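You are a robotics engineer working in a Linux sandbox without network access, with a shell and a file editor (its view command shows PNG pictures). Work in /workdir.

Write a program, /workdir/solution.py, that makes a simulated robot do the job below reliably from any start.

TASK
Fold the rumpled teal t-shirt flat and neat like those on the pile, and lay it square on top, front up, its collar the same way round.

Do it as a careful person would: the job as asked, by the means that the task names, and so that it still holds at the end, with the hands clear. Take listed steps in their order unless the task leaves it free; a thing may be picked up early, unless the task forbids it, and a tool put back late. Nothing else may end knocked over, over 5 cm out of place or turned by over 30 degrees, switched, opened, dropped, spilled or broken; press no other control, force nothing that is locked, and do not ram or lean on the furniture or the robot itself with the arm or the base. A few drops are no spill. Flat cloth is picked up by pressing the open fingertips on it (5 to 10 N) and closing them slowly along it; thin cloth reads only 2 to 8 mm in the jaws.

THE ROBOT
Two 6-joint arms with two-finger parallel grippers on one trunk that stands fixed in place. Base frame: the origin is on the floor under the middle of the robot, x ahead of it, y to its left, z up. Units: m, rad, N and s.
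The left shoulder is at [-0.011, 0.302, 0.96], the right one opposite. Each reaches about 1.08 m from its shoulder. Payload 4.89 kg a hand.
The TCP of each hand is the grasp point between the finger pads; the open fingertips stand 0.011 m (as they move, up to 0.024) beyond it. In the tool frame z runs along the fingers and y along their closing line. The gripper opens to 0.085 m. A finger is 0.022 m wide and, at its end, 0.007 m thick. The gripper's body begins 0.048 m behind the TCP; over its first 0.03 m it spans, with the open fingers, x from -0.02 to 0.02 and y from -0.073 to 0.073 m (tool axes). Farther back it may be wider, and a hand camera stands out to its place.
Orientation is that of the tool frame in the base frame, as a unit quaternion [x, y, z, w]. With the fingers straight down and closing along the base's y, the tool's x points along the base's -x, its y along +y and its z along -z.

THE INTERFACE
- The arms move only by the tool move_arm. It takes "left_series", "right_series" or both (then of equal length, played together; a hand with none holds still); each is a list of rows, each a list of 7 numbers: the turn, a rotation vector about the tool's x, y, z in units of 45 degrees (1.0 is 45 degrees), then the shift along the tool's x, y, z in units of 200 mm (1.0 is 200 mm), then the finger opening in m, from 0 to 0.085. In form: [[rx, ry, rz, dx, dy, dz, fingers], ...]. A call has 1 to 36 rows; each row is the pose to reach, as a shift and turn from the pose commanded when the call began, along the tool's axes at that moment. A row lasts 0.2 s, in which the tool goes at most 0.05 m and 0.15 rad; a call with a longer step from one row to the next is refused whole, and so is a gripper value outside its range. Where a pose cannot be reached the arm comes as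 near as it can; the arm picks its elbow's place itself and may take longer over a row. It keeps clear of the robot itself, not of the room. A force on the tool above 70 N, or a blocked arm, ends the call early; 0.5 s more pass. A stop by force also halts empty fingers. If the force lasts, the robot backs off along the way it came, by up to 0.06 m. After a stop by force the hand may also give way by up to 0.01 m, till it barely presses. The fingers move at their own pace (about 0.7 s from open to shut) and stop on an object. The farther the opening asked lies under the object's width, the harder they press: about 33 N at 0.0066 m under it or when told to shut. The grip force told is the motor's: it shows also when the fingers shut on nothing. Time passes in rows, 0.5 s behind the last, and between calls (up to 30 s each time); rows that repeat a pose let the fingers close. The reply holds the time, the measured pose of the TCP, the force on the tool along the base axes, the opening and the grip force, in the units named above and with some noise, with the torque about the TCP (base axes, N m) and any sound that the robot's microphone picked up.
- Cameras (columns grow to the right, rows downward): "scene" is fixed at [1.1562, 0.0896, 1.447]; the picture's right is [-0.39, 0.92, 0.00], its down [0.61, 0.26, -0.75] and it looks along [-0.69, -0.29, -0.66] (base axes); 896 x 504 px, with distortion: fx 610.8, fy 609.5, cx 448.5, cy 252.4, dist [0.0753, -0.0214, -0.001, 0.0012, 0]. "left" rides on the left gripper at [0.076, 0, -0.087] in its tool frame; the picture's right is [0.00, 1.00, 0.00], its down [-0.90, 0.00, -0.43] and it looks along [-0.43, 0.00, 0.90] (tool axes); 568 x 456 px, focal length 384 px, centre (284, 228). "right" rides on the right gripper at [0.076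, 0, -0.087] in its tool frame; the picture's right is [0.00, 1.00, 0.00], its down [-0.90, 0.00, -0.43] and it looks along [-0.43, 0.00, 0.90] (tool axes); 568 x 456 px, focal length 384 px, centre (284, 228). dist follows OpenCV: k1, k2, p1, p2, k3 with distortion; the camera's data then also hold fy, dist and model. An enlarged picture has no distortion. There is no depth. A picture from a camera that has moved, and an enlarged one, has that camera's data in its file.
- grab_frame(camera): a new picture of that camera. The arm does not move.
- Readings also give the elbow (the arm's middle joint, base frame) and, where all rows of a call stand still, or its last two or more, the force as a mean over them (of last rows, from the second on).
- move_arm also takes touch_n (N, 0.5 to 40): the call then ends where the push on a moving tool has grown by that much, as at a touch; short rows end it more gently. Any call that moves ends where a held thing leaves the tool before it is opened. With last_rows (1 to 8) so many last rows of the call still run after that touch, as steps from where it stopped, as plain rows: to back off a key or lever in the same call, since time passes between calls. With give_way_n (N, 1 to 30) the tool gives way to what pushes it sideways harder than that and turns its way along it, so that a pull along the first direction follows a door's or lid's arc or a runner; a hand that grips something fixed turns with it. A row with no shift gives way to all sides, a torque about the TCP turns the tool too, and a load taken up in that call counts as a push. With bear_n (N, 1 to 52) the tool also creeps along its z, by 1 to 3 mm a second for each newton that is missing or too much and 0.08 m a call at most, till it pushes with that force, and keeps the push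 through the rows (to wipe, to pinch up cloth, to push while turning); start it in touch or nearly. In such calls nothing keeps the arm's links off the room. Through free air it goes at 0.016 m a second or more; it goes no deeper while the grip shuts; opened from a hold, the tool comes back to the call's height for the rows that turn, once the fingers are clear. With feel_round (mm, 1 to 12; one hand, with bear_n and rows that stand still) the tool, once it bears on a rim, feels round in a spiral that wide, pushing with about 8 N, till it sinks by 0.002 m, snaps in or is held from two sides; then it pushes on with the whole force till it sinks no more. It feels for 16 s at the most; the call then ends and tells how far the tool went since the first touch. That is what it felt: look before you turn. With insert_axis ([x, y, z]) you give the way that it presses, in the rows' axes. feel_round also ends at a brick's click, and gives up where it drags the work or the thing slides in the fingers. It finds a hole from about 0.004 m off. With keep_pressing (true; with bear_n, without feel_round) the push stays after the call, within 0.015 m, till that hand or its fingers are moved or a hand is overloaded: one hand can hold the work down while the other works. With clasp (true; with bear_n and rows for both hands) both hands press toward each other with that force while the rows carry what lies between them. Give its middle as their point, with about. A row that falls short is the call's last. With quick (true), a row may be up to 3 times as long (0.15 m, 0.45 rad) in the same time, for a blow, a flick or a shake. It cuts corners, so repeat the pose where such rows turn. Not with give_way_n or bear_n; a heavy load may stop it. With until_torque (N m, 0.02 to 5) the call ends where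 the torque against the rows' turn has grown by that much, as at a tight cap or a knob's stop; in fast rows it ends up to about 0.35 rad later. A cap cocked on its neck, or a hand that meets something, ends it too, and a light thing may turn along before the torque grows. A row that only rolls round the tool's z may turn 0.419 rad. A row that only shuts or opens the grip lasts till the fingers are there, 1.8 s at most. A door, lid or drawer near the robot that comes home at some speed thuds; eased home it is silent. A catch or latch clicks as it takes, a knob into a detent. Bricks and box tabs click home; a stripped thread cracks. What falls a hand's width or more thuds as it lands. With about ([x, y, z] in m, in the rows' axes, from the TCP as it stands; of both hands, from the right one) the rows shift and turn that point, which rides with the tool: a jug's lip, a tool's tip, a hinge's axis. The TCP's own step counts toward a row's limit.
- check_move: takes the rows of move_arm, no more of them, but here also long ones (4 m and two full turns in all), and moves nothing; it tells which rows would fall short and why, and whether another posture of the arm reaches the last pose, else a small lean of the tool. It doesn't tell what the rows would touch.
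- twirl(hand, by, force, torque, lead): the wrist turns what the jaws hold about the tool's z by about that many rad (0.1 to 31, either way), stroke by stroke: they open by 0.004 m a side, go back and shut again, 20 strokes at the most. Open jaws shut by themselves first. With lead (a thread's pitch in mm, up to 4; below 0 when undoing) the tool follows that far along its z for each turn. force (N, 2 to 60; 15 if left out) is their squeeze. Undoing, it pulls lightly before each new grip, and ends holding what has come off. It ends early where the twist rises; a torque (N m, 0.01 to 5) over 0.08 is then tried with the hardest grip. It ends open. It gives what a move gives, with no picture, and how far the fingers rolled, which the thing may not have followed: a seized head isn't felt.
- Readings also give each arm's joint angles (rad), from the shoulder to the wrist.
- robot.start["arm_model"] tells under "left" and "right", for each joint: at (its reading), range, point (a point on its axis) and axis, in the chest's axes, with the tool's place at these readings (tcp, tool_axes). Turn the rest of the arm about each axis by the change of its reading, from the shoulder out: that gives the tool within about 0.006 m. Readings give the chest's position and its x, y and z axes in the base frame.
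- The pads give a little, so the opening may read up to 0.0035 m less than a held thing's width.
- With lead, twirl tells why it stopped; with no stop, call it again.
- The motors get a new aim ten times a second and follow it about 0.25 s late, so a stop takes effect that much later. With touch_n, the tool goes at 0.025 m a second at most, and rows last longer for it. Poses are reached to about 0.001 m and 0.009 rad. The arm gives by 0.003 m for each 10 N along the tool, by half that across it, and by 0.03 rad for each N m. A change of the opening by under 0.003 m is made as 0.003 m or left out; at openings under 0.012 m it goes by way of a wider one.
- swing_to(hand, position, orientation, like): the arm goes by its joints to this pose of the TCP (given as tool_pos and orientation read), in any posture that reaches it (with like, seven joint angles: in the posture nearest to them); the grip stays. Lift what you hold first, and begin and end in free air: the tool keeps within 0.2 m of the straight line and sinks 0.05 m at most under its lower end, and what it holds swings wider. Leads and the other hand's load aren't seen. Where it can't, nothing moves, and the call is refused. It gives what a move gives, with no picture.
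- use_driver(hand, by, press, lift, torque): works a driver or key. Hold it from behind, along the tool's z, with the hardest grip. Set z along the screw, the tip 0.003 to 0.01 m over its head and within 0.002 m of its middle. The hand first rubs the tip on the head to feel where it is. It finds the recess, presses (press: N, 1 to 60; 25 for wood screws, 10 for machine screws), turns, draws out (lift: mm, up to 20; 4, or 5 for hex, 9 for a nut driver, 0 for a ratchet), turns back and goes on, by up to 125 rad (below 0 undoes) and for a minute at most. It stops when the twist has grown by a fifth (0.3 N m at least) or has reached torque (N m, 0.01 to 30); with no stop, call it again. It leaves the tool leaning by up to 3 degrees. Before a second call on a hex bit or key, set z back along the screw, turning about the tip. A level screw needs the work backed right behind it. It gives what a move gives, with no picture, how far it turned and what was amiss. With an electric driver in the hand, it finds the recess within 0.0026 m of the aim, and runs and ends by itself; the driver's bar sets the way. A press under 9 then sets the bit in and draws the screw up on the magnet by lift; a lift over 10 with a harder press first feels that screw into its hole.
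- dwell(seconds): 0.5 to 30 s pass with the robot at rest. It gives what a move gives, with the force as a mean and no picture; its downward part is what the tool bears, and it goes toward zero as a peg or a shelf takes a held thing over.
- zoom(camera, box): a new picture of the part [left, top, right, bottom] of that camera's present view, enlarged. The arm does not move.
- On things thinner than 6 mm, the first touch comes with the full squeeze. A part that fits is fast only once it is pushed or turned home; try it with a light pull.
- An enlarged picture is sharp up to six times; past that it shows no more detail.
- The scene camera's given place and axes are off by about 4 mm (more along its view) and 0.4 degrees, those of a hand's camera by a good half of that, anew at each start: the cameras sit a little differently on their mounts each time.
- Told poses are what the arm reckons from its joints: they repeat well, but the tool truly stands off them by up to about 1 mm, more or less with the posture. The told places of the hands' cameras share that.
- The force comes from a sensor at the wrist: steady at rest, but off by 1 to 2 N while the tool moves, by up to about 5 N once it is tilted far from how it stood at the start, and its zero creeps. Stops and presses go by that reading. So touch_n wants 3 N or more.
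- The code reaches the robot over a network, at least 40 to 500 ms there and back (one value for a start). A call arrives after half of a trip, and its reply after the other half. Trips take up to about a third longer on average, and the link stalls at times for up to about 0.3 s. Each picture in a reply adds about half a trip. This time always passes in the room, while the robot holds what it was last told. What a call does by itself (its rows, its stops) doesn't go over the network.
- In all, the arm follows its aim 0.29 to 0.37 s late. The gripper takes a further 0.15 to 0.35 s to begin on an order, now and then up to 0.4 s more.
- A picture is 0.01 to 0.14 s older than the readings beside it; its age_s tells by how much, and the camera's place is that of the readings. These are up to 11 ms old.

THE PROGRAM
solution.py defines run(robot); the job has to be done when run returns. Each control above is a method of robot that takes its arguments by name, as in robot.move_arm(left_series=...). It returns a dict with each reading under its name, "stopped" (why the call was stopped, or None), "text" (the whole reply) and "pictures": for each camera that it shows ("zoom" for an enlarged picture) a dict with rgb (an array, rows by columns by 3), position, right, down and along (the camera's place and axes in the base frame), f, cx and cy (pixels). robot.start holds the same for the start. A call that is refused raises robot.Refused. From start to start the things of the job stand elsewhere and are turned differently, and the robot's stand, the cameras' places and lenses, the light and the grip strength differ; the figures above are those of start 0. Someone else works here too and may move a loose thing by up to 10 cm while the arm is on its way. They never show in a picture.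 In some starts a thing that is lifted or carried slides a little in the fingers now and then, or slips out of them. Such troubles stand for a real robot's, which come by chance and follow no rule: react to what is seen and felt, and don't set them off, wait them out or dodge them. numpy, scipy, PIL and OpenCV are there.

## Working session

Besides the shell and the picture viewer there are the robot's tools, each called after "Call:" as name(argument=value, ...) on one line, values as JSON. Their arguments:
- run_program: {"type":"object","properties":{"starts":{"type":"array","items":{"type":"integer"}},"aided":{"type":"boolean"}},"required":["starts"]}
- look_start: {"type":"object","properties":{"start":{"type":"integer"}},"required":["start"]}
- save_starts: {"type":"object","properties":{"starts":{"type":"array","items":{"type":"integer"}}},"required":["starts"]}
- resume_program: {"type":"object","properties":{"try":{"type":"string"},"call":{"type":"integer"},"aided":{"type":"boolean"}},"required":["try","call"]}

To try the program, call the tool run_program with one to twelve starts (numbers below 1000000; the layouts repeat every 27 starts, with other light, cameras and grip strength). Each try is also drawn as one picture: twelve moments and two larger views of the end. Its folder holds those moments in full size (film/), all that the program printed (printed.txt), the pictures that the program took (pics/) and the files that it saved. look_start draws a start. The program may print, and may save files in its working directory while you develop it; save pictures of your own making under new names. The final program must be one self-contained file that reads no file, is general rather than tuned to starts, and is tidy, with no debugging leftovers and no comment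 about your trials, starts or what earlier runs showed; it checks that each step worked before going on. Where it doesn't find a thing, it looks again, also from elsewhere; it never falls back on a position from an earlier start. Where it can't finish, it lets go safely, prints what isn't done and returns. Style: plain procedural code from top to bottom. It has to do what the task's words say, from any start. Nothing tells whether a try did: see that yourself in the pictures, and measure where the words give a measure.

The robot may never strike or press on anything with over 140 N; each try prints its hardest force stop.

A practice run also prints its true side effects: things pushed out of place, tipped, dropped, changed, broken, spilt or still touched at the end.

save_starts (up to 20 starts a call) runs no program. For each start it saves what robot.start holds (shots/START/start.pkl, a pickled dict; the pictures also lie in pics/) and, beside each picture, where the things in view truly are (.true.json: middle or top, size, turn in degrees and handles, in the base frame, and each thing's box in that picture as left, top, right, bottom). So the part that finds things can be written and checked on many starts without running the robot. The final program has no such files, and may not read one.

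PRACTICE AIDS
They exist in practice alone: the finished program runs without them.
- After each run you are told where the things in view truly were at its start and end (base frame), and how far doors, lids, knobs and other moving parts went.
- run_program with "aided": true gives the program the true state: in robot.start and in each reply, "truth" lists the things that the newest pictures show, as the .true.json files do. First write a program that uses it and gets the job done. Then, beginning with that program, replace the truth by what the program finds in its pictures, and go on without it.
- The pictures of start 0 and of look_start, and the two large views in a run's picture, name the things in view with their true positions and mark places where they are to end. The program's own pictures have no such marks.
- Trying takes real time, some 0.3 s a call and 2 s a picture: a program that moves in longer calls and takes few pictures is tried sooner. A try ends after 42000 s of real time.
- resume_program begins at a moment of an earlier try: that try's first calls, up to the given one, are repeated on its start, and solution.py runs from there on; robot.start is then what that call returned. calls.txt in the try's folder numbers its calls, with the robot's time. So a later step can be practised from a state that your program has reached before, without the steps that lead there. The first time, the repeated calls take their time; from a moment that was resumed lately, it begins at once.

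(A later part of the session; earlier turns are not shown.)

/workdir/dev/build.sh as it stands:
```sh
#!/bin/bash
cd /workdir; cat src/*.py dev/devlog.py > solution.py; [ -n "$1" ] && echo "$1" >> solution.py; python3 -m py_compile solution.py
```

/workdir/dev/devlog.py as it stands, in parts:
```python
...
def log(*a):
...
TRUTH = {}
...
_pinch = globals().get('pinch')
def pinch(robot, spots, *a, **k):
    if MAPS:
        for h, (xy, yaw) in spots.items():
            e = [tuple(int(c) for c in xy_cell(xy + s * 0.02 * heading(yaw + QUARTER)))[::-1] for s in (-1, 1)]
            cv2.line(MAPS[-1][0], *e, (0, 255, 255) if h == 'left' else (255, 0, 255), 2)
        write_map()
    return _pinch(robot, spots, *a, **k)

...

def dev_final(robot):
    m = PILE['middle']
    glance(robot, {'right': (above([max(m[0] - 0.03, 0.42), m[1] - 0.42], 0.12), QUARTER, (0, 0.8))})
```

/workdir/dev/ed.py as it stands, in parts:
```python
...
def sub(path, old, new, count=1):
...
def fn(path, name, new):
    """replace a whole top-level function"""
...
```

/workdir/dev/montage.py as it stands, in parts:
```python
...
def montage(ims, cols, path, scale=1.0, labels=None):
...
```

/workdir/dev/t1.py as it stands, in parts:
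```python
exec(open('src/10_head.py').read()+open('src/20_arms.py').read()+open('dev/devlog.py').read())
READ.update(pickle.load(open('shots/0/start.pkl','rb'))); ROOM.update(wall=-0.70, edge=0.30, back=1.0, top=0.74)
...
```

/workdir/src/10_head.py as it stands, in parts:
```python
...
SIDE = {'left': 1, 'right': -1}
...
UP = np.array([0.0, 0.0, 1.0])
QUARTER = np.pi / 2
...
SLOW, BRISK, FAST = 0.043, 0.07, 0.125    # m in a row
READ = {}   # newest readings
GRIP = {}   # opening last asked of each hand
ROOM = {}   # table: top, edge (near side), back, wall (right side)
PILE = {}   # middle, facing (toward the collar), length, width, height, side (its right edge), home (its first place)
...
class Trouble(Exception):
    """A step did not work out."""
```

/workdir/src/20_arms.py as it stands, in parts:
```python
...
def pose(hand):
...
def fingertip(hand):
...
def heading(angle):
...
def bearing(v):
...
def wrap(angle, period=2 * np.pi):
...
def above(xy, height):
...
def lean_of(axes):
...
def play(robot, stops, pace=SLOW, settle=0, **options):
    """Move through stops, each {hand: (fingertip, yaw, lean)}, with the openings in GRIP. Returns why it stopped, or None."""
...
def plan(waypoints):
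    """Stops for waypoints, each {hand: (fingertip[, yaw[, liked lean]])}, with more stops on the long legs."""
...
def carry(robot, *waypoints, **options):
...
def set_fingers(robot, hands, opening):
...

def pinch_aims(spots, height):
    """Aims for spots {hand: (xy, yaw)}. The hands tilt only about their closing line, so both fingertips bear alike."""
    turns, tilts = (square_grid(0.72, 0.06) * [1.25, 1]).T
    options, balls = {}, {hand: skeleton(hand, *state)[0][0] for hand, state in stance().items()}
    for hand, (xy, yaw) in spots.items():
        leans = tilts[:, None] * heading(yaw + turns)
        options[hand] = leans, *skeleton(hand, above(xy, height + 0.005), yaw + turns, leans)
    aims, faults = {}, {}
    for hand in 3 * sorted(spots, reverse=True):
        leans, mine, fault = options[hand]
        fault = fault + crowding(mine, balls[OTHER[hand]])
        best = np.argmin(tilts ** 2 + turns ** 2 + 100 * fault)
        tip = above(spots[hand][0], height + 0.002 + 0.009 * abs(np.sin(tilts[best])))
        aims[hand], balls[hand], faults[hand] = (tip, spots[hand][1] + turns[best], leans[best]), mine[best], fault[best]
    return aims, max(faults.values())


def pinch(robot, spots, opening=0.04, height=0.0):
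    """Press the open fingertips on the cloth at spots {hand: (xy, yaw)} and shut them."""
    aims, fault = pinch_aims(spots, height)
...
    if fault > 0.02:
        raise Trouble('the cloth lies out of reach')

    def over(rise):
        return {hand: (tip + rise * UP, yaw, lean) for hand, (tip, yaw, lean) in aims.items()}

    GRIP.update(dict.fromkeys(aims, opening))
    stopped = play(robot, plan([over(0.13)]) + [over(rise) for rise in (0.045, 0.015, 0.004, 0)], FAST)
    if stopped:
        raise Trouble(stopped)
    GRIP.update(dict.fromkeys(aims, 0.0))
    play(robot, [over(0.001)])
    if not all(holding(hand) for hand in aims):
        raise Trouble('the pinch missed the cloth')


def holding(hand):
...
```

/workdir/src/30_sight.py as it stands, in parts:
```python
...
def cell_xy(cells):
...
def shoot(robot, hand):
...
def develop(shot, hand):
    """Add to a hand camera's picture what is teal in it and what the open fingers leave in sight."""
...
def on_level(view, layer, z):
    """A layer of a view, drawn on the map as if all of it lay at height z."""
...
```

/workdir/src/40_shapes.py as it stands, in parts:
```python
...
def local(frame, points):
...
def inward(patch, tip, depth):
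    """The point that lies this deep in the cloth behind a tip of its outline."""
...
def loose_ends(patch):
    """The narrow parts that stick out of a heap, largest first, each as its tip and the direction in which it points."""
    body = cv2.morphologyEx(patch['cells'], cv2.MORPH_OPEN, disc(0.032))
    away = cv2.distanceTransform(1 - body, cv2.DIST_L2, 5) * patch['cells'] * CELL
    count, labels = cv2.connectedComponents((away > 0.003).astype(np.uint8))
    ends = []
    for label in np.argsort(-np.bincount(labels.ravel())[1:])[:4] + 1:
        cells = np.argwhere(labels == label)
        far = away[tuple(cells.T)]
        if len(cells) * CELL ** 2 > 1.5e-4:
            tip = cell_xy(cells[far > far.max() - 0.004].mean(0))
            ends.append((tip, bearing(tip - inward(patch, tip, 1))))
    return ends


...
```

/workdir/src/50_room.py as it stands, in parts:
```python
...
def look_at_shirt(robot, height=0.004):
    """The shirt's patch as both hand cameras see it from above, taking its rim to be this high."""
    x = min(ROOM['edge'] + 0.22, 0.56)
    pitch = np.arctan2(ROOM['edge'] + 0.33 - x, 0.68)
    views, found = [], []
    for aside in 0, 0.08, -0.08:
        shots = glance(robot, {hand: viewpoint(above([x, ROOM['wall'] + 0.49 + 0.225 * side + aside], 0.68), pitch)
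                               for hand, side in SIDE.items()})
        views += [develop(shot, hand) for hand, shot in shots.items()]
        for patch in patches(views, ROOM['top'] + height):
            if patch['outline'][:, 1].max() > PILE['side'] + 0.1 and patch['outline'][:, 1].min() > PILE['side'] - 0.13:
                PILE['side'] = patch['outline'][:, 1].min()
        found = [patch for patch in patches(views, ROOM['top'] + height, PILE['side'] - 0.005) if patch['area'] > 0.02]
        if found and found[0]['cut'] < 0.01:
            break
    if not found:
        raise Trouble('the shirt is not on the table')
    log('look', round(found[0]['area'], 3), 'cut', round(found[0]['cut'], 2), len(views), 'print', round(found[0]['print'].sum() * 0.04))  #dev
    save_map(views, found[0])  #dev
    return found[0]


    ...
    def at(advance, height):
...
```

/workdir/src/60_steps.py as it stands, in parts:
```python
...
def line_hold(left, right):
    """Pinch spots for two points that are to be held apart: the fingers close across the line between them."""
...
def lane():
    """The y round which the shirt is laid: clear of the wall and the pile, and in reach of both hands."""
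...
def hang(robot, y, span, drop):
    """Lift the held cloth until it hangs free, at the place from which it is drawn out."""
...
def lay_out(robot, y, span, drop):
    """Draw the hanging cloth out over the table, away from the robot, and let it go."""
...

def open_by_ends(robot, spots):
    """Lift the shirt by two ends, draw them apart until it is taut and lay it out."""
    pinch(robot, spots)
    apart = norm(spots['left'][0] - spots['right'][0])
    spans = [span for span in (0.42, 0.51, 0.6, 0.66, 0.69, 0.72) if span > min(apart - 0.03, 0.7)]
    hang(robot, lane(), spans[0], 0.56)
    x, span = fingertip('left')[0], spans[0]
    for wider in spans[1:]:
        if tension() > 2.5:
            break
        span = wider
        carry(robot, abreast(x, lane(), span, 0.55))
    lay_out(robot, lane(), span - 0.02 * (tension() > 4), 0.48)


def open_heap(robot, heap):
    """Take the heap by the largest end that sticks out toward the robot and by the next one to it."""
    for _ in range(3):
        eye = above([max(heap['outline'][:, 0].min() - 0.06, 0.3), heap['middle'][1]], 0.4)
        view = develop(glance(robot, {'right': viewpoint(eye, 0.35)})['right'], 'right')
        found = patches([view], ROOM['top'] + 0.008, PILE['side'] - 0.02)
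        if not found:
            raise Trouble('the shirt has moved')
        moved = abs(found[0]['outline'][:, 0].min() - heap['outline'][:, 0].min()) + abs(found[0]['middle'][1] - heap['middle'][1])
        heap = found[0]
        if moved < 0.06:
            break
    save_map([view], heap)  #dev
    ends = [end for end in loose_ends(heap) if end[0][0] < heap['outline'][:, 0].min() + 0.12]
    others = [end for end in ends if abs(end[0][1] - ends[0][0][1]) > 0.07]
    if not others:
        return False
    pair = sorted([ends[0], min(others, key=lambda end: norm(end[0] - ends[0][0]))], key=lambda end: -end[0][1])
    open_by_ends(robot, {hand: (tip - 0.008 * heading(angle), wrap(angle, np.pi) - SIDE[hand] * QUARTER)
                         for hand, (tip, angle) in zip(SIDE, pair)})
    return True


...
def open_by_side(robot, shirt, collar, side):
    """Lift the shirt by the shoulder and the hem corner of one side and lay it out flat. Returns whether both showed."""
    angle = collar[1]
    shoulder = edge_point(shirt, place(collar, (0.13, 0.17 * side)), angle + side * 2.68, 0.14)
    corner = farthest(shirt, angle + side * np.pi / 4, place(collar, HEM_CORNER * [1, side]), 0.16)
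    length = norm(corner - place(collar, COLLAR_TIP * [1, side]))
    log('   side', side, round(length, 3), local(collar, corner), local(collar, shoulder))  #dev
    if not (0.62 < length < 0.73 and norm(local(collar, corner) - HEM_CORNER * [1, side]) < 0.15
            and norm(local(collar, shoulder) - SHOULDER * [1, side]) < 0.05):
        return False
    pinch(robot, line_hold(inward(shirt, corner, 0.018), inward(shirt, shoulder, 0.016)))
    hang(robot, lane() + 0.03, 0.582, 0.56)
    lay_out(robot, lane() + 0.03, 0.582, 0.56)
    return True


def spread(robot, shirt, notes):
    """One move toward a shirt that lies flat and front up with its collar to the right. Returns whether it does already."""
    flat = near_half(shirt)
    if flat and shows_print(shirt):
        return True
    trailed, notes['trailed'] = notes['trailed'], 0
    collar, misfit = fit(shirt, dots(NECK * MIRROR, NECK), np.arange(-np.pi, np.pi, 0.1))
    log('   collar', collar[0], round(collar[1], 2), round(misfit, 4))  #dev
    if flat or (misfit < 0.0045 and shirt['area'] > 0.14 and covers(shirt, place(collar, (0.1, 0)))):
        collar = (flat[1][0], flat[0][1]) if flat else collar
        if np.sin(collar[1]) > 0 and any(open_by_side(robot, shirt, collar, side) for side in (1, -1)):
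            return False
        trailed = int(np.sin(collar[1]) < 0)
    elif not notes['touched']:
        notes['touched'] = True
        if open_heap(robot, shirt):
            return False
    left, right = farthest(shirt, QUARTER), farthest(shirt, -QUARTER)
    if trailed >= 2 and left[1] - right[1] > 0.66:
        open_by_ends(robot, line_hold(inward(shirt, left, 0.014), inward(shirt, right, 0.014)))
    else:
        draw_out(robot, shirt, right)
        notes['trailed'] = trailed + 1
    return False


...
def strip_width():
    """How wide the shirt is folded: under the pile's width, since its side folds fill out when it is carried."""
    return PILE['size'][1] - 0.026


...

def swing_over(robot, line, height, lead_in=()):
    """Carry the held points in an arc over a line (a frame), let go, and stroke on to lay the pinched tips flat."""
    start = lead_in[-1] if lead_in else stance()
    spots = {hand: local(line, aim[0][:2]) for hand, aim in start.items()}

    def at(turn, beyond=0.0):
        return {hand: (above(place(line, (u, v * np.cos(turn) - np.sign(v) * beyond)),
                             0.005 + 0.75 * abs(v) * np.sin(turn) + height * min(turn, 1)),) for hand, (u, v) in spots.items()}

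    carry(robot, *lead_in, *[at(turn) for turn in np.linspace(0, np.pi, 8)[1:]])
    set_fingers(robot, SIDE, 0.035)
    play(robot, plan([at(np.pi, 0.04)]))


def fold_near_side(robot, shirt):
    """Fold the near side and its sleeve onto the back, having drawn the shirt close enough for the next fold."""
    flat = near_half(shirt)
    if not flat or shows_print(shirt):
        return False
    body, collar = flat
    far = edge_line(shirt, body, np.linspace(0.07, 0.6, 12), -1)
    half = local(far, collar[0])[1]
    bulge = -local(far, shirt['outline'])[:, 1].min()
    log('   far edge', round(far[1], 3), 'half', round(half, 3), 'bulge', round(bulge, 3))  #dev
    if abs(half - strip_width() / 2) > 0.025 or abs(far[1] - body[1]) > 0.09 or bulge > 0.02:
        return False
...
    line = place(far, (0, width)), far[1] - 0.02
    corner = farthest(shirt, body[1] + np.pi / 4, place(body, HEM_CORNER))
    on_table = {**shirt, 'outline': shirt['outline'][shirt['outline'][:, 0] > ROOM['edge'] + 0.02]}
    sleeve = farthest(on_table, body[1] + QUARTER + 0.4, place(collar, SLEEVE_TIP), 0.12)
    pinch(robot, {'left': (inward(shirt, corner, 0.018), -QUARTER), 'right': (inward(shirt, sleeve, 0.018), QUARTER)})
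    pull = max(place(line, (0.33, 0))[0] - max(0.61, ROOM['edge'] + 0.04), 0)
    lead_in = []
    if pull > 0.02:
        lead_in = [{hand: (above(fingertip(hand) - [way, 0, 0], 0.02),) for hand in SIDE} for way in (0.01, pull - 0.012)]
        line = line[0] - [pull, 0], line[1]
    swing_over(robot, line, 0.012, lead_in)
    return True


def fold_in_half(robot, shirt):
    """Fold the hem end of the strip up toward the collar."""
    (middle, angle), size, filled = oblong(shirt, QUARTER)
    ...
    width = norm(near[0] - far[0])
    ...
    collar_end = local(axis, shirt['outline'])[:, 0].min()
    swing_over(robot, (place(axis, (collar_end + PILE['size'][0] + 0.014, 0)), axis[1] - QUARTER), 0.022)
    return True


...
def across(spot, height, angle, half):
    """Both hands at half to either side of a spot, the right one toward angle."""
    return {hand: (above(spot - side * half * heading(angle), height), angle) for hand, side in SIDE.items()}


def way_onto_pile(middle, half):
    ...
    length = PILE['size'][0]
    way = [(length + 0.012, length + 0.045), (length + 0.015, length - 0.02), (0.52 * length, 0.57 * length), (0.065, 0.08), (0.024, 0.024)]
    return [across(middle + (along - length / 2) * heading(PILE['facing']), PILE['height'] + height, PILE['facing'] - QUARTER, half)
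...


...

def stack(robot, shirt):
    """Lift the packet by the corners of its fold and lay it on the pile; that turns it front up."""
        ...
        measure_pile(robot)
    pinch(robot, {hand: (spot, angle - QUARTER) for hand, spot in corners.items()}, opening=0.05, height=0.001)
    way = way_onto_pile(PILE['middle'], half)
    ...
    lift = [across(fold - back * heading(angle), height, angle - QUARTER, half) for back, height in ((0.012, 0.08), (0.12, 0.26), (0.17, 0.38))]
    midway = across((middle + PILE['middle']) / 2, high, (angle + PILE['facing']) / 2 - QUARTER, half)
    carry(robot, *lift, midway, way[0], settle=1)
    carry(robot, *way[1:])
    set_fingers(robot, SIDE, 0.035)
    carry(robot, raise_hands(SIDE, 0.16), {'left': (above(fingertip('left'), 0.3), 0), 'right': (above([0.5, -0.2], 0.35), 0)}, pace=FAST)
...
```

View /workdir/view/a.png

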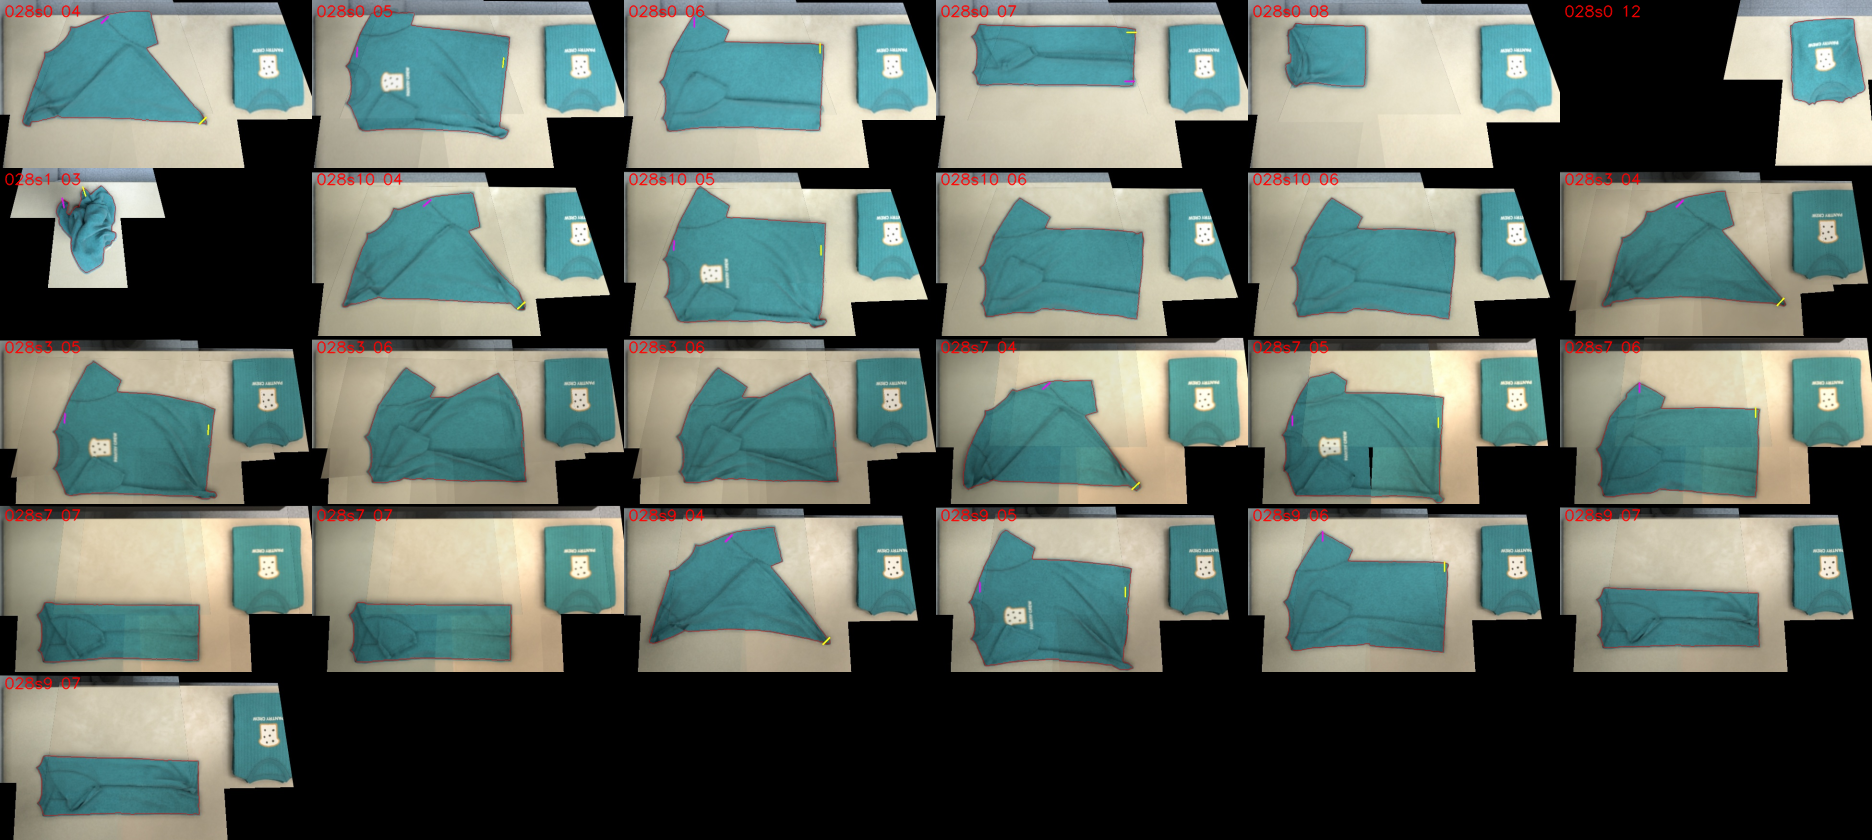

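```bash
cd /workdir; dev/lg 028_start1 30 100 200 | tail -4; for s in 3 10 7 0; do echo "-- $s"; dev/lg 028_start$s 74 125 170 | awk '/pinch/{n++} n==1' | grep -v -e look -e near -e ===| grep -v 'move [0-9]* q l \[.* 1\.2[89].*w.08' ; done;  echo; dev/lg 028_start0 155 200 190 | grep -v -e look
```

```text
32.1] pinch [.636 -.264 -1.272 -1.272] [.682 -.352 1.788 1.788] .0
35.5] move 10 q r [.684 -.352 .745] ln[.01 .] off .003 F[.1, -1.1, 6.3] w.0411 l [.635 -.265 .748] ln[.09 -.29] off .003 F[-.4, 1.0, 3.8] w.0401 
37.3] move 1 r [.683 -.352 .746] ln[. -.] off .003 F[.9, .0, 13.0] w.0007 l [.636 -.263 .749] ln[.09 -.28] off .003 F[1.7, 1.8, 7.5] w.0024 
37.3] TROUBLE the pinch missed the cloth
-- 3
77.2] pinch [.627 .151 -1.653 -1.653] [.578 -.447 1.489 1.489] .0
80.8] move 10 q r [.577 -.445 .742] ln[-. .] off .002 F[-.5, .0, 3.7] w.0405 l [.629 .151 .743] ln[. -.] off .002 F[-.8, -.7, 3.6] w.0405 
82.5] move 1 r [.578 -.447 .744] ln[. .] off .001 F[-.6, 1.3, 7.3] w.0036 l [.628 .151 .744] ln[.01 -.] off .002 F[-.1, -.3, 6.3] w.002 
86.4] move 14 q l [.273 .155 1.27] ln[-.01 .01] off .003 F[.2, -.4, -.3] w.002 r [.27 -.441 1.267] ln[-.34 .06] off .003 F[.4, .3, -1.9] w.0036 
91.0] move 19 l [.836 .157 .754] ln[-. -.] off .001 F[-.6, -.4, .7] w.002 r [.837 -.441 .754] ln[-. -.] off .001 F[-.8, .2, -.1] w.0036 
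92.7] move 1 l [.836 .157 .754] ln[-. -.] off .000 F[-.6, -.4, .9] w.0352 r [.836 -.441 .754] ln[. -.01] off .000 F[-.2, .0, -.3] w.0355 
95.2] truth right [[.489, .138, .742], [.725, .152, .744], [.623, -.37, .754], [.38, -.344, .742]] [.726, -.477, .742] .74 .773
97.0] truth right [[.489, .138, .742], [.725, .152, .744], [.623, -.37, .754], [.38, -.344, .742]] [.726, -.477, .742] .74 .773
97.0] MISFIT at stage 1
-- 10
78.2] pinch [.777 .154 -1.606 -1.606] [.755 -.458 1.536 1.536] .0
81.9] move 10 q r [.755 -.459 .743] ln[-. -.06] off .001 F[.2, .0, 2.2] w.0397 l [.776 .154 .743] ln[-. .] off .001 F[-1.3, -.1, 5.0] w.04 
83.5] move 1 r [.755 -.458 .745] ln[. -.06] off .001 F[-.1, -.1, 5.2] w.0045 l [.778 .155 .745] ln[. -.] off .002 F[.6, -.7, 9.0] w.0051 
86.8] move 12 q l [.454 .154 1.267] ln[. .] off .004 F[.1, .0, .2] w.004 r [.456 -.442 1.269] ln[-. .] off .003 F[.2, .0, -.6] w.0045 
92.1] move 21 l [1.033 .156 .763] ln[.4 -.03] off .001 F[.5, .1, .3] w.004 r [1.032 -.441 .761] ln[.23 .] off .003 F[.1, .7, .0] w.004 
93.8] move 1 l [1.033 .156 .763] ln[.4 -.03] off .001 F[1.1, .4, .3] w.0352 r [1.032 -.44 .762] ln[.24 .] off .001 F[.1, .7, .7] w.0352 
96.6] move 8 q l [.627 .07 1.304] ln[.05 -.07] off .002 F[.1, .0, .2] w.0848 r [.628 -.381 1.305] ln[-.07 -.] off .001 F[-.1, -.3, .3] w.0851 
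96.6] truth right [[.709, .196, .746], [.954, .178, .747], [.815, -.37, .752], [.572, -.338, .743]] [.92, -.468, .742] .72 .771
96.6] far edge 1.556 half .105 bulge .021
96.6] MISFIT at stage 1
-- 7
75.2] pinch [.497 .181 -1.585 -1.585] [.488 -.428 1.557 1.557] .0
79.7] move 10 q r [.488 -.428 .744] ln[. -.12] off .001 F[-.1, -.1, 1.9] w.0403 l [.496 .18 .743] ln[. -.] off .001 F[-.2, .4, 3.0] w.04 
81.4] move 1 r [.488 -.428 .745] ln[-. -.12] off .001 F[1.3, .3, 6.4] w.0031 l [.497 .181 .745] ln[. .] off .002 F[.1, .6, 6.5] w.0031 
84.4] move 11 q l [.27 .184 1.267] ln[-. .] off .003 F[.5, .3, -1.3] w.0031 r [.27 -.411 1.269] ln[-.36 -.] off .002 F[1.2, .4, -1.1] w.0031 
89.1] move 19 l [.789 .184 .755] ln[-. -.] off .001 F[.0, .0, .7] w.0031 r [.79 -.414 .753] ln[.01 -.09] off .002 F[-.6, .2, .2] w.0031 
90.7] move 1 l [.789 .185 .754] ln[-. -.] off .001 F[.0, .1, -.5] w.0353 r [.79 -.414 .753] ln[.01 -.09] off .000 F[.3, .3, -.2] w.0353 
93.3] truth right [[.451, .22, .742], [.701, .206, .748], [.569, -.343, .75], [.358, -.301, .741]] [.678, -.447, .742] .71 .772
95.2] truth right [[.451, .22, .742], [.701, .206, .748], [.569, -.343, .75], [.358, -.301, .741]] [.678, -.447, .742] .71 .772
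95.2] far edge 1.57 half .107 bulge .015
-- 0
85.2] pinch [.792 .18 -1.642 -1.642] [.749 -.429 1.5 1.5] .0
89.5] move 10 q r [.749 -.427 .745] ln[-.01 -.18] off .002 F[.8, .3, 2.8] w.0403 l [.79 .18 .743] ln[. .] off .002 F[-1.1, 2.0, 3.5] w.0403 
91.7] move 1 r [.748 -.428 .746] ln[-.01 -.18] off .002 F[.3, .8, 6.4] w.0038 l [.792 .18 .744] ln[. .] off .002 F[-.7, 1.2, 6.6] w.0038 
95.1] move 12 q l [.478 .182 1.268] ln[-.01 -.] off .004 F[-.7, 1.0, -.1] w.0038 r [.474 -.414 1.266] ln[.01 -.03] off .004 F[.4, -.2, -.7] w.0038 
100.5] move 21 l [1.057 .181 .766] ln[.45 -.12] off .002 F[-1.7, 2.3, .0] w.0035 r [1.053 -.415 .763] ln[.33 -.11] off .003 F[-.5, -.8, -1.5] w.0035 
102.5] move 1 l [1.057 .181 .767] ln[.45 -.12] off .001 F[-1.8, 2.0, .6] w.0349 r [1.054 -.415 .763] ln[.34 -.11] off .001 F[-.4, -.3, -.9] w.0349 
105.3] move 8 q l [.641 .12 1.314] ln[.07 -.] off .001 F[-.8, 2.2, .9] w.0848 r [.641 -.333 1.314] ln[.05 .] off .002 F[1.0, -.1, -.1] w.0851 
105.3] truth right [[.719, .217, .742], [.976, .202, .759], [.844, -.333, .755], [.596, -.325, .744]] [.946, -.447, .742] .73 .766
105.3] far edge 1.57 half .118 bulge .013

155.8] move 7 q l [.703 .157 1.203] ln[-.13 -.] off .002 F[-.1, 2.0, .1] w.0848 
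155.8] pile [.812 .161] .042 [.352 .284]
155.8] pinch [.656 -.14 -.024 -.024] [.873 -.142 -.024 -.024] .0
159.6] move 10 q r [.874 -.142 .746] ln[.01 -.01] off .004 F[-1.0, -.6, 6.0] w.0506 l [.655 -.141 .747] ln[.12 -.01] off .004 F[-.9, 1.2, 6.1] w.0506 
162.2] move 1 r [.873 -.142 .748] ln[. .] off .005 F[1.2, -.6, 13.2] w.008 l [.657 -.141 .749] ln[.13 -.01] off .005 F[-1.1, -.3, 12.5] w.008 
169.4] move 30 l [.999 .276 1.167] ln[.57 .01] off .010 F[-1.0, .8, -.4] w.007 r [1.005 .057 1.168] ln[1. .48] off .008 F[-3.1, -2.1, .7] w.007 
173.4] move 15 l [.655 .267 .804] ln[.01 .01] off .003 F[1.2, .3, 1.4] w.007 r [.663 .045 .804] ln[. .] off .002 F[1.7, 1.0, .3] w.007 
175.2] move 1 l [.654 .268 .803] ln[-. .] off .001 F[-.2, 1.1, .6] w.0352 r [.663 .044 .804] ln[-. -.] off .001 F[1.1, -.2, .4] w.0352 
178.1] move 5 q l [.655 .267 1.04] ln[. -.] off .001 F[-.2, 1.6, -.1] w.0352 r [.501 -.2 1.088] ln[. .] off .002 F[1.1, .1, -.3] w.0352 
178.1] === stage 4 {'touched': True, 'trailed': 0}
180.6] move 3 q l [.702 .16 1.201] ln[-.13 .] off .001 F[-.1, 1.8, .7] w.0851 
180.6] stacked [.352 .309] .8618729625489547 (([-.187, .165]), [[-138, -137, -138, -141, -144, -138], [137, 140, 146, 154, 161, 165]])
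183.5] move 6 q l [.821 -.024 .739] ln[.01 .27] off .001 F[.5, .4, .6] w.0851 
187.8] move 16 l [.808 .276 .85] ln[-.01 .3] off .000 F[.4, 1.4, -1.3] w.0851 
189.8] move 5 q l [.699 .487 1.201] ln[-.15 -.] off .001 F[-.3, .8, .5] w.0851 
189.8] back [.785 .493]
193.7] move 7 q r [.767 .066 .86] ln[-. .8] off .001 F[.0, -2.4, 1.3] w.0851 
193.7] truth right [[.93, .589, .784], [.94, .384, .784], [.872, .519, .796], [.842, .497, .788]] [.941, .517, .781] .28 .818
```

```bash
cd /workdir; python3 - <<'EOF'
import sys,glob; sys.path.insert(0,'/workdir/dev')
from montage import *
R='/workdir/runs/028_start'
fs=[R+'3/map05.jpg',R+'3/map06.jpg',R+'10/map06.jpg',R+'0/map07.jpg',R+'0/map08.jpg',R+'0/map11.jpg']
ims=[cv2.imread(f)[:350,:520] for f in fs]
ims+=[cv2.resize(cv2.imread(f)[:383],(520,350)) for f in sorted(glob.glob(R+'0/pics/*.png'))[-3:]]
montage(ims,3,'/workdir/view/a.png',1,[f[18:] for f in fs]+['']*3)
EOF
```

```text
(no output)
```

View /workdir/view/a.png

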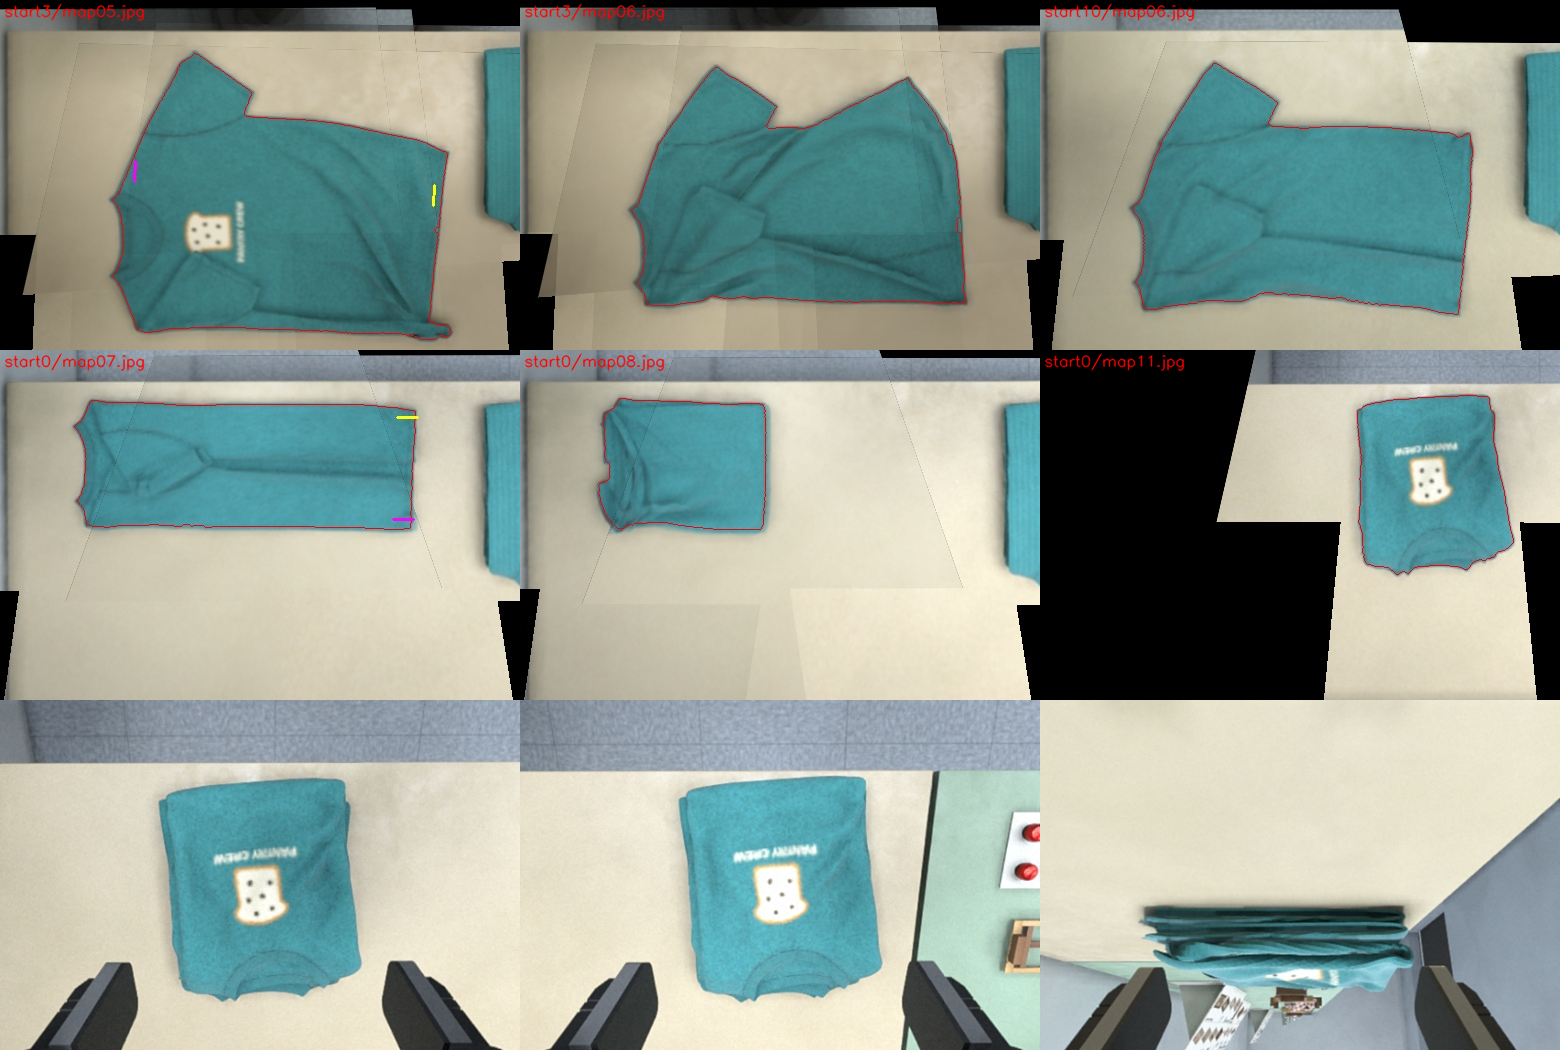

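```bash
cd /workdir; cat > dev/grips.py <<'EOF'
import sys,glob,re
for d in sorted(g for a in sys.argv[1:] for g in glob.glob(f'/workdir/runs/{a}_*')):
    L=open(d+'/log.txt').read().split('\n'); out=[]
    for i,l in enumerate(L):
        if '] pinch' in l:
            m=[x for x in L[i+1:i+8] if '] move 1 ' in x and ' q ' not in x[:30]]
            if m:
                g={h:(float(f.split(',')[2]),float(w)) for h,f,w in re.findall(r' ([lr]) \[.*?F\[(.*?)\] w([\d.]+)',m[0])}
                out.append('/'.join(f"{g[h][1]*1000:.1f}({g[h][0]:.0f})" for h in 'lr' if h in g))
    print(d[-11:], *[o.ljust(16) for o in out])
EOF
python3 dev/grips.py 025 028
```

```text
/025_start0
/025_start2 5.9(9)/3.6(13)   4.0(4)/4.0(5)    3.6(8)/4.0(2)    4.3(5)/2.6(4)    6.3(12)/6.9(7)   7.6(15)/6.9(10) 
/025_start3 3.6(9)/4.8(19)   12.4(12)/4.4(5)  2.4(6)          
/025_start4 2.3(7)/4.9(19)   3.4(4)/4.6(5)    4.2(6)/4.2(6)    4.9(5)/4.2(5)    4.2(8)/4.9(8)    5.7(13)/8.0(16) 
/025_start6 4.0(6)/3.2(18)   3.5(12)/4.0(9)   4.8(6)/4.0(9)    3.2(6)/3.5(9)    4.0(12)/5.1(10)  7.2(13)/7.2(15) 
/025_start7 3.6(14)/4.5(20)  3.9(6)           5.6(9)           5.3(5)/4.5(6)    3.1(11)          5.3(22)          3.1(12)         
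/028_start0 1.6(11)/1.9(16)  4.8(5)/4.5(7)    3.8(7)/3.8(6)    3.2(6)/3.5(5)    5.1(9)/4.8(8)    8.0(12)/8.0(13) 
/028_start1 2.4(8)/0.7(13)  
028_start10 2.4(8)/1.9(15)   5.6(5)/4.0(5)    5.1(9)/4.5(5)   
/028_start3 2.0(8)/2.0(15)   3.6(3)/11.2(10)  2.0(6)/3.6(7)   
/028_start7 2.5(12)/3.6(21)  3.6(3)/4.5(5)    3.1(6)/3.1(6)    3.1(7)/4.5(6)   
/028_start9 2.4(9)/2.0(18)   3.3(5)/4.4(3)    3.5(6)/4.0(3)    3.5(7)/3.3(3)   
```

```bash
cd /workdir; python3 - <<'EOF'
exec(open('dev/ed.py').read())
S='60_steps.py'
fn('20_arms.py','pinch','''
def pinch(robot, cloth, spots, opening=0.04, least=0.0012):
    """Press the open fingertips on a patch of cloth at spots {hand: (xy, yaw)} and shut them.

    A hand that then holds less than least opens again and tries deeper in the cloth.
    """
    for attempt in range(3):
        aims, fault = pinch_aims(spots)
        log('pinch', *[np.r_[s[0], s[1], aims[h][1]] for h, s in spots.items()], round(fault, 3))  #dev
        if fault > 0.02:
            raise Trouble('the cloth lies out of reach')

        def over(rise):
            return {hand: (tip + (rise - 0.0007 * attempt) * UP, yaw, lean) for hand, (tip, yaw, lean) in aims.items()}

        if attempt:
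            set_fingers(robot, aims, opening)
        GRIP.update(dict.fromkeys(aims, opening))
        approach = [] if attempt else plan([over(0.13)]) + [over(0.045)]
        stopped = play(robot, approach + [over(rise) for rise in (0.015, 0.004, 0)], FAST)
        if stopped:
            raise Trouble(stopped)
        GRIP.update(dict.fromkeys(aims, 0.0))
        play(robot, [over(0.001)])
        spots = {hand: (xy + 0.005 * heading(bearing(cloth['middle'] - xy)), yaw)
                 for hand, (xy, yaw) in spots.items() if READ[hand + '_gripper_width'] < least}
        if not spots:
            return
        opening += 0.01
    if not all(holding(hand) for hand in spots):
        raise Trouble('the pinch missed the cloth')
''')
sub('20_arms.py','def pinch_aims(spots, height):','def pinch_aims(spots):')
sub('20_arms.py','above(xy, height + 0.005)','above(xy, 0.005)')
sub('20_arms.py','above(spots[hand][0], height + 0.002','above(spots[hand][0], 0.002')
sub('dev/devlog.py','robot, spots, *a','robot, cloth, spots, *a',2)
sub(S,'pinch(robot, ','pinch(robot, shirt, ',0)
sub(S,'def open_by_ends(robot, spots)','def open_by_ends(robot, shirt, spots)')
sub(S,'open_by_ends(robot, line_hold','open_by_ends(robot, shirt, line_hold')
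sub(S,"""open_by_ends(robot, {hand: (tip - 0.008 * heading(angle), wrap(angle, np.pi) - SIDE[hand] * QUARTER)
                         for hand, (tip, angle) in""","""open_by_ends(robot, heap, {hand: (tip - min(0.36 * length, 0.014) * heading(angle), wrap(angle, np.pi) - SIDE[hand] * QUARTER)
                               for hand, (tip, angle, length) in""")
sub('40_shapes.py',"bearing(tip - inward(patch, tip, 1))))","bearing(tip - inward(patch, tip, 1)), far.max()))")
sub('40_shapes.py',"each as its tip and the direction in which it points","each as its tip, its direction and its length")
sub(S,"0.62 < length < 0.73","0.57 < length < 0.74")
sub(S,"0.582","0.588",2)
sub(S,"PILE['size'][1] - 0.026","PILE['size'][1] - 0.02")
old=open('src/'+S).read()
sub(S,old[old.index("    pinch(robot, shirt, line_hold(hem"):old.index("\n\n\ndef swing_over")],'''    spots = line_hold(hem - 0.02 * heading(body[1]), shoulder + 0.018 * heading(collar[1]))
    pinch(robot, shirt, spots, opening=0.05, least=0.0027)
    span = norm(fingertip('left') - fingertip('right')) + max(0.636 - norm(hem - shoulder), 0) + 0.006
    hang(robot, lane() + 0.018, span, 0.5)
    lay_out(robot, lane() + 0.018, span, 0.5)''')
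sub(S,'''def swing_over(robot, line, height, lead_in=()):
    """Carry the held points in an arc over a line (a frame), let go, and stroke on to lay the pinched tips flat."""''','''def swing_over(robot, line, height, lead_in=(), stroke=0.0):
    """Carry the held points in an arc over a line (a frame) and let go. A stroke onward lays the pinched tips flat."""''')
sub(S,"    play(robot, plan([at(np.pi, 0.04)]))","    if stroke:\n        play(robot, plan([at(np.pi, stroke)]))")
sub(S,"width = strip_width() + 0.008 + np.clip(half - strip_width() / 2, -0.005, 0.005)","width = strip_width() + 0.022 + np.clip(half - strip_width() / 2, -0.003, 0.003)")
sub(S,"far[1] - 0.02\n","far[1] - 0.012\n")
sub(S,"for way in (0.01, pull - 0.012)]","for way in (0.01, pull + 0.003)]")
sub(S,"swing_over(robot, line, 0.012, lead_in)","swing_over(robot, line, 0.014, lead_in, stroke=0.025)")
sub(S,"bulge > 0.02:","bulge > 0.025:")
sub(S,"PILE['size'][0] + 0.014, 0)), axis[1] - QUARTER), 0.022)","PILE['size'][0] + 0.022, 0)), axis[1] - QUARTER), 0.028)")
sub(S,"    pinch(robot, shirt, spots)\n    collar_end","    pinch(robot, shirt, spots, least=0.003)\n    collar_end")
sub(S,"""(above(spot - side * half * heading(angle), height), angle) for""","""(above(spot - side * half * heading(angle), height), angle + (1 - side) * QUARTER) for""")
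sub(S,"{hand: (spot, angle - QUARTER) for hand, spot in corners.items()}, opening=0.05, height=0.001)","{hand: (spot, angle - SIDE[hand] * QUARTER) for hand, spot in corners.items()}, opening=0.05, least=0.003)")
sub(S,"""    midway = across((middle + PILE['middle']) / 2, high, (angle + PILE['facing']) / 2 - QUARTER, half)
    carry(robot, *lift, midway, way[0], settle=1)
    carry(robot, *way[1:])
""","""    aside = [max(middle[0], ROOM['edge'] + 0.15), min(PILE['side'] - 0.23, 0)]
    carry(robot, *lift, across(aside, high, -QUARTER, half), settle=1)
    log('   hanging', hanging_sides(robot))  #dev
    dev_hang()  #dev
    carry(robot, way[0], settle=1)
    robot.grab_frame(camera='left'); shoot(robot, 'right'); dev_hang()  #dev
    carry(robot, *way[1:])
""")
sub(S,'def stack(','''def hanging_sides(robot):
    """How far the hanging packet's lower corners stand out to the left and to the right from the middle between the hands."""
    middle = (fingertip('left') + fingertip('right')) / 2
    sides = []
    for hand, side in SIDE.items():
        view = develop(shoot(robot, hand), hand)
        ahead, aside = (cell_xy(np.argwhere(on_level(view, 'teal', middle[2] - 0.28) > 0.5)) - middle[:2]).T
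        sides.append(np.max(side * aside[(abs(ahead) < 0.09) & (abs(aside) < 0.2)], initial=0))
    return np.array(sides)


def stack(''')
sub(S,"(0.065, 0.08), (0.024, 0.024)]","(0.065, 0.08), (0.02, 0.02)]")
sub('50_room.py',"x = min(ROOM['edge'] + 0.22, 0.56)","x = min(ROOM['edge'] + 0.14, 0.56)")
sub('50_room.py',"0.225 * side","0.218 * side")
sub('dev/devlog.py','def dev_final','''def dev_hang():
    if TRUTH:
        l, r = fingertip('left'), fingertip('right')
        P = local(((l + r)[:2] / 2, bearing(l - r) - QUARTER), np.array(TRUTH['own_corners'][:2] + [TRUTH['neck']])[:, :2])
        log('   hang truth H1 H2 neck y', P[:, 1], 'x', P[:, 0], 'drop', round(l[2] - TRUTH['neck'][2], 3), [lean_of(pose(h)[1]).round(2) for h in SIDE])

def dev_final''')
EOF
dev/build.sh
```

```text
(no output)
```

Call:
run_program(starts=[7,3,11,1,9,10], aided=true)

```text
start 7: the program ran to its end; ended at 139 s after 77 calls; force stops 1, the hardest at 94 N; side effects: shirt is still touched; picture: runs/029_start7/film.png
truly, at the start (base frame, m): rumpled teal t-shirt middle [0.403, -0.271, 0.783], its own corners (two of the hem, then the upper outer ends) [[0.284, -0.215, 0.745], [0.43, -0.27, 0.747], [0.273, -0.34, 0.742], [0.352, -0.183, 0.741]], the middle of its top edge [0.516, -0.357, 0.746], 14% lying open
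truly, at the end (base frame, m): rumpled teal t-shirt middle [0.668, -0.239, 0.764], its own corners (two of the hem, then the upper outer ends) [[0.616, -0.392, 0.747], [0.719, -0.379, 0.761], [0.585, -0.302, 0.745], [0.714, -0.269, 0.757]], the middle of its top edge [0.676, -0.415, 0.742], 23% lying open

start 3: the program ran to its end; ended at 134 s after 74 calls; force stops 0; side effects: shirt is still touched; picture: runs/029_start3/film.png
truly, at the start (base frame, m): rumpled teal t-shirt middle [0.518, -0.379, 0.783], its own corners (two of the hem, then the upper outer ends) [[0.389, -0.349, 0.745], [0.544, -0.372, 0.747], [0.405, -0.473, 0.742], [0.449, -0.303, 0.741]], the middle of its top edge [0.647, -0.439, 0.746], 14% lying open
truly, at the end (base frame, m): rumpled teal t-shirt middle [0.72, -0.304, 0.87], its own corners (two of the hem, then the upper outer ends) [[0.695, -0.362, 0.744], [0.802, -0.357, 0.747], [0.653, -0.296, 0.818], [0.795, -0.301, 0.817]], the middle of its top edge [0.732, -0.379, 0.742], 11% lying open

start 11: the program ran to its end; ended at 136 s after 78 calls; force stops 0; side effects: shirt is still touched; picture: runs/029_start11/film.png
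truly, at the start (base frame, m): rumpled teal t-shirt middle [0.589, -0.329, 0.783], its own corners (two of the hem, then the upper outer ends) [[0.459, -0.307, 0.745], [0.615, -0.32, 0.747], [0.482, -0.43, 0.742], [0.515, -0.257, 0.741]], the middle of its top edge [0.721, -0.381, 0.746], 14% lying open
truly, at the end (base frame, m): rumpled teal t-shirt middle [0.743, -0.287, 0.874], its own corners (two of the hem, then the upper outer ends) [[0.714, -0.331, 0.743], [0.778, -0.336, 0.743], [0.656, -0.282, 0.803], [0.811, -0.28, 0.809]], the middle of its top edge [0.74, -0.36, 0.742], 9% lying open

start 1: the program ran to its end; ended at 183 s after 94 calls; force stops 0; side effects: none; picture: runs/029_start1/film.png
truly, at the start (base frame, m): rumpled teal t-shirt middle [0.752, -0.239, 0.783], its own corners (two of the hem, then the upper outer ends) [[0.622, -0.264, 0.745], [0.773, -0.222, 0.747], [0.687, -0.371, 0.742], [0.658, -0.197, 0.741]], the middle of its top edge [0.894, -0.242, 0.746], 14% lying open
truly, at the end (base frame, m): rumpled teal t-shirt middle [0.803, 0.497, 0.791], its own corners (two of the hem, then the upper outer ends) [[0.957, 0.617, 0.785], [0.945, 0.376, 0.781], [0.891, 0.521, 0.795], [0.892, 0.522, 0.785]], the middle of its top edge [0.975, 0.493, 0.781], 29% lying open; folded teal t-shirt middle [0.821, 0.479, 0.769], turned -89.0 degrees

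start 9: the program ran to its end; ended at 164 s after 86 calls; force stops 0; side effects: none; picture: runs/029_start9/film.png
truly, at the start (base frame, m): rumpled teal t-shirt middle [0.541, -0.276, 0.783], its own corners (two of the hem, then the upper outer ends) [[0.414, -0.24, 0.745], [0.568, -0.271, 0.747], [0.424, -0.365, 0.742], [0.477, -0.197, 0.741]], the middle of its top edge [0.667, -0.343, 0.746], 14% lying open
truly, at the end (base frame, m): rumpled teal t-shirt middle [0.486, 0.494, 0.793], its own corners (two of the hem, then the upper outer ends) [[0.616, 0.617, 0.781], [0.619, 0.401, 0.784], [0.592, 0.507, 0.792], [0.547, 0.474, 0.79]], the middle of its top edge [0.672, 0.49, 0.781], 30% lying open; folded teal t-shirt middle [0.513, 0.486, 0.769], turned -89.0 degrees

start 10: the program ran to its end; ended at 154 s after 78 calls; force stops 0; side effects: shirt pile was pushed out of place; shirt is still touched; picture: runs/029_start10/film.png
truly, at the start (base frame, m): rumpled teal t-shirt middle [0.716, -0.304, 0.783], its own corners (two of the hem, then the upper outer ends) [[0.584, -0.313, 0.745], [0.739, -0.289, 0.747], [0.636, -0.427, 0.742], [0.628, -0.251, 0.741]], the middle of its top edge [0.857, -0.324, 0.746], 14% lying open
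truly, at the end (base frame, m): rumpled teal t-shirt middle [0.749, -0.292, 0.866], its own corners (two of the hem, then the upper outer ends) [[0.711, -0.356, 0.746], [0.79, -0.346, 0.744], [0.675, -0.289, 0.794], [0.827, -0.29, 0.813]], the middle of its top edge [0.752, -0.379, 0.742], 10% lying open
```

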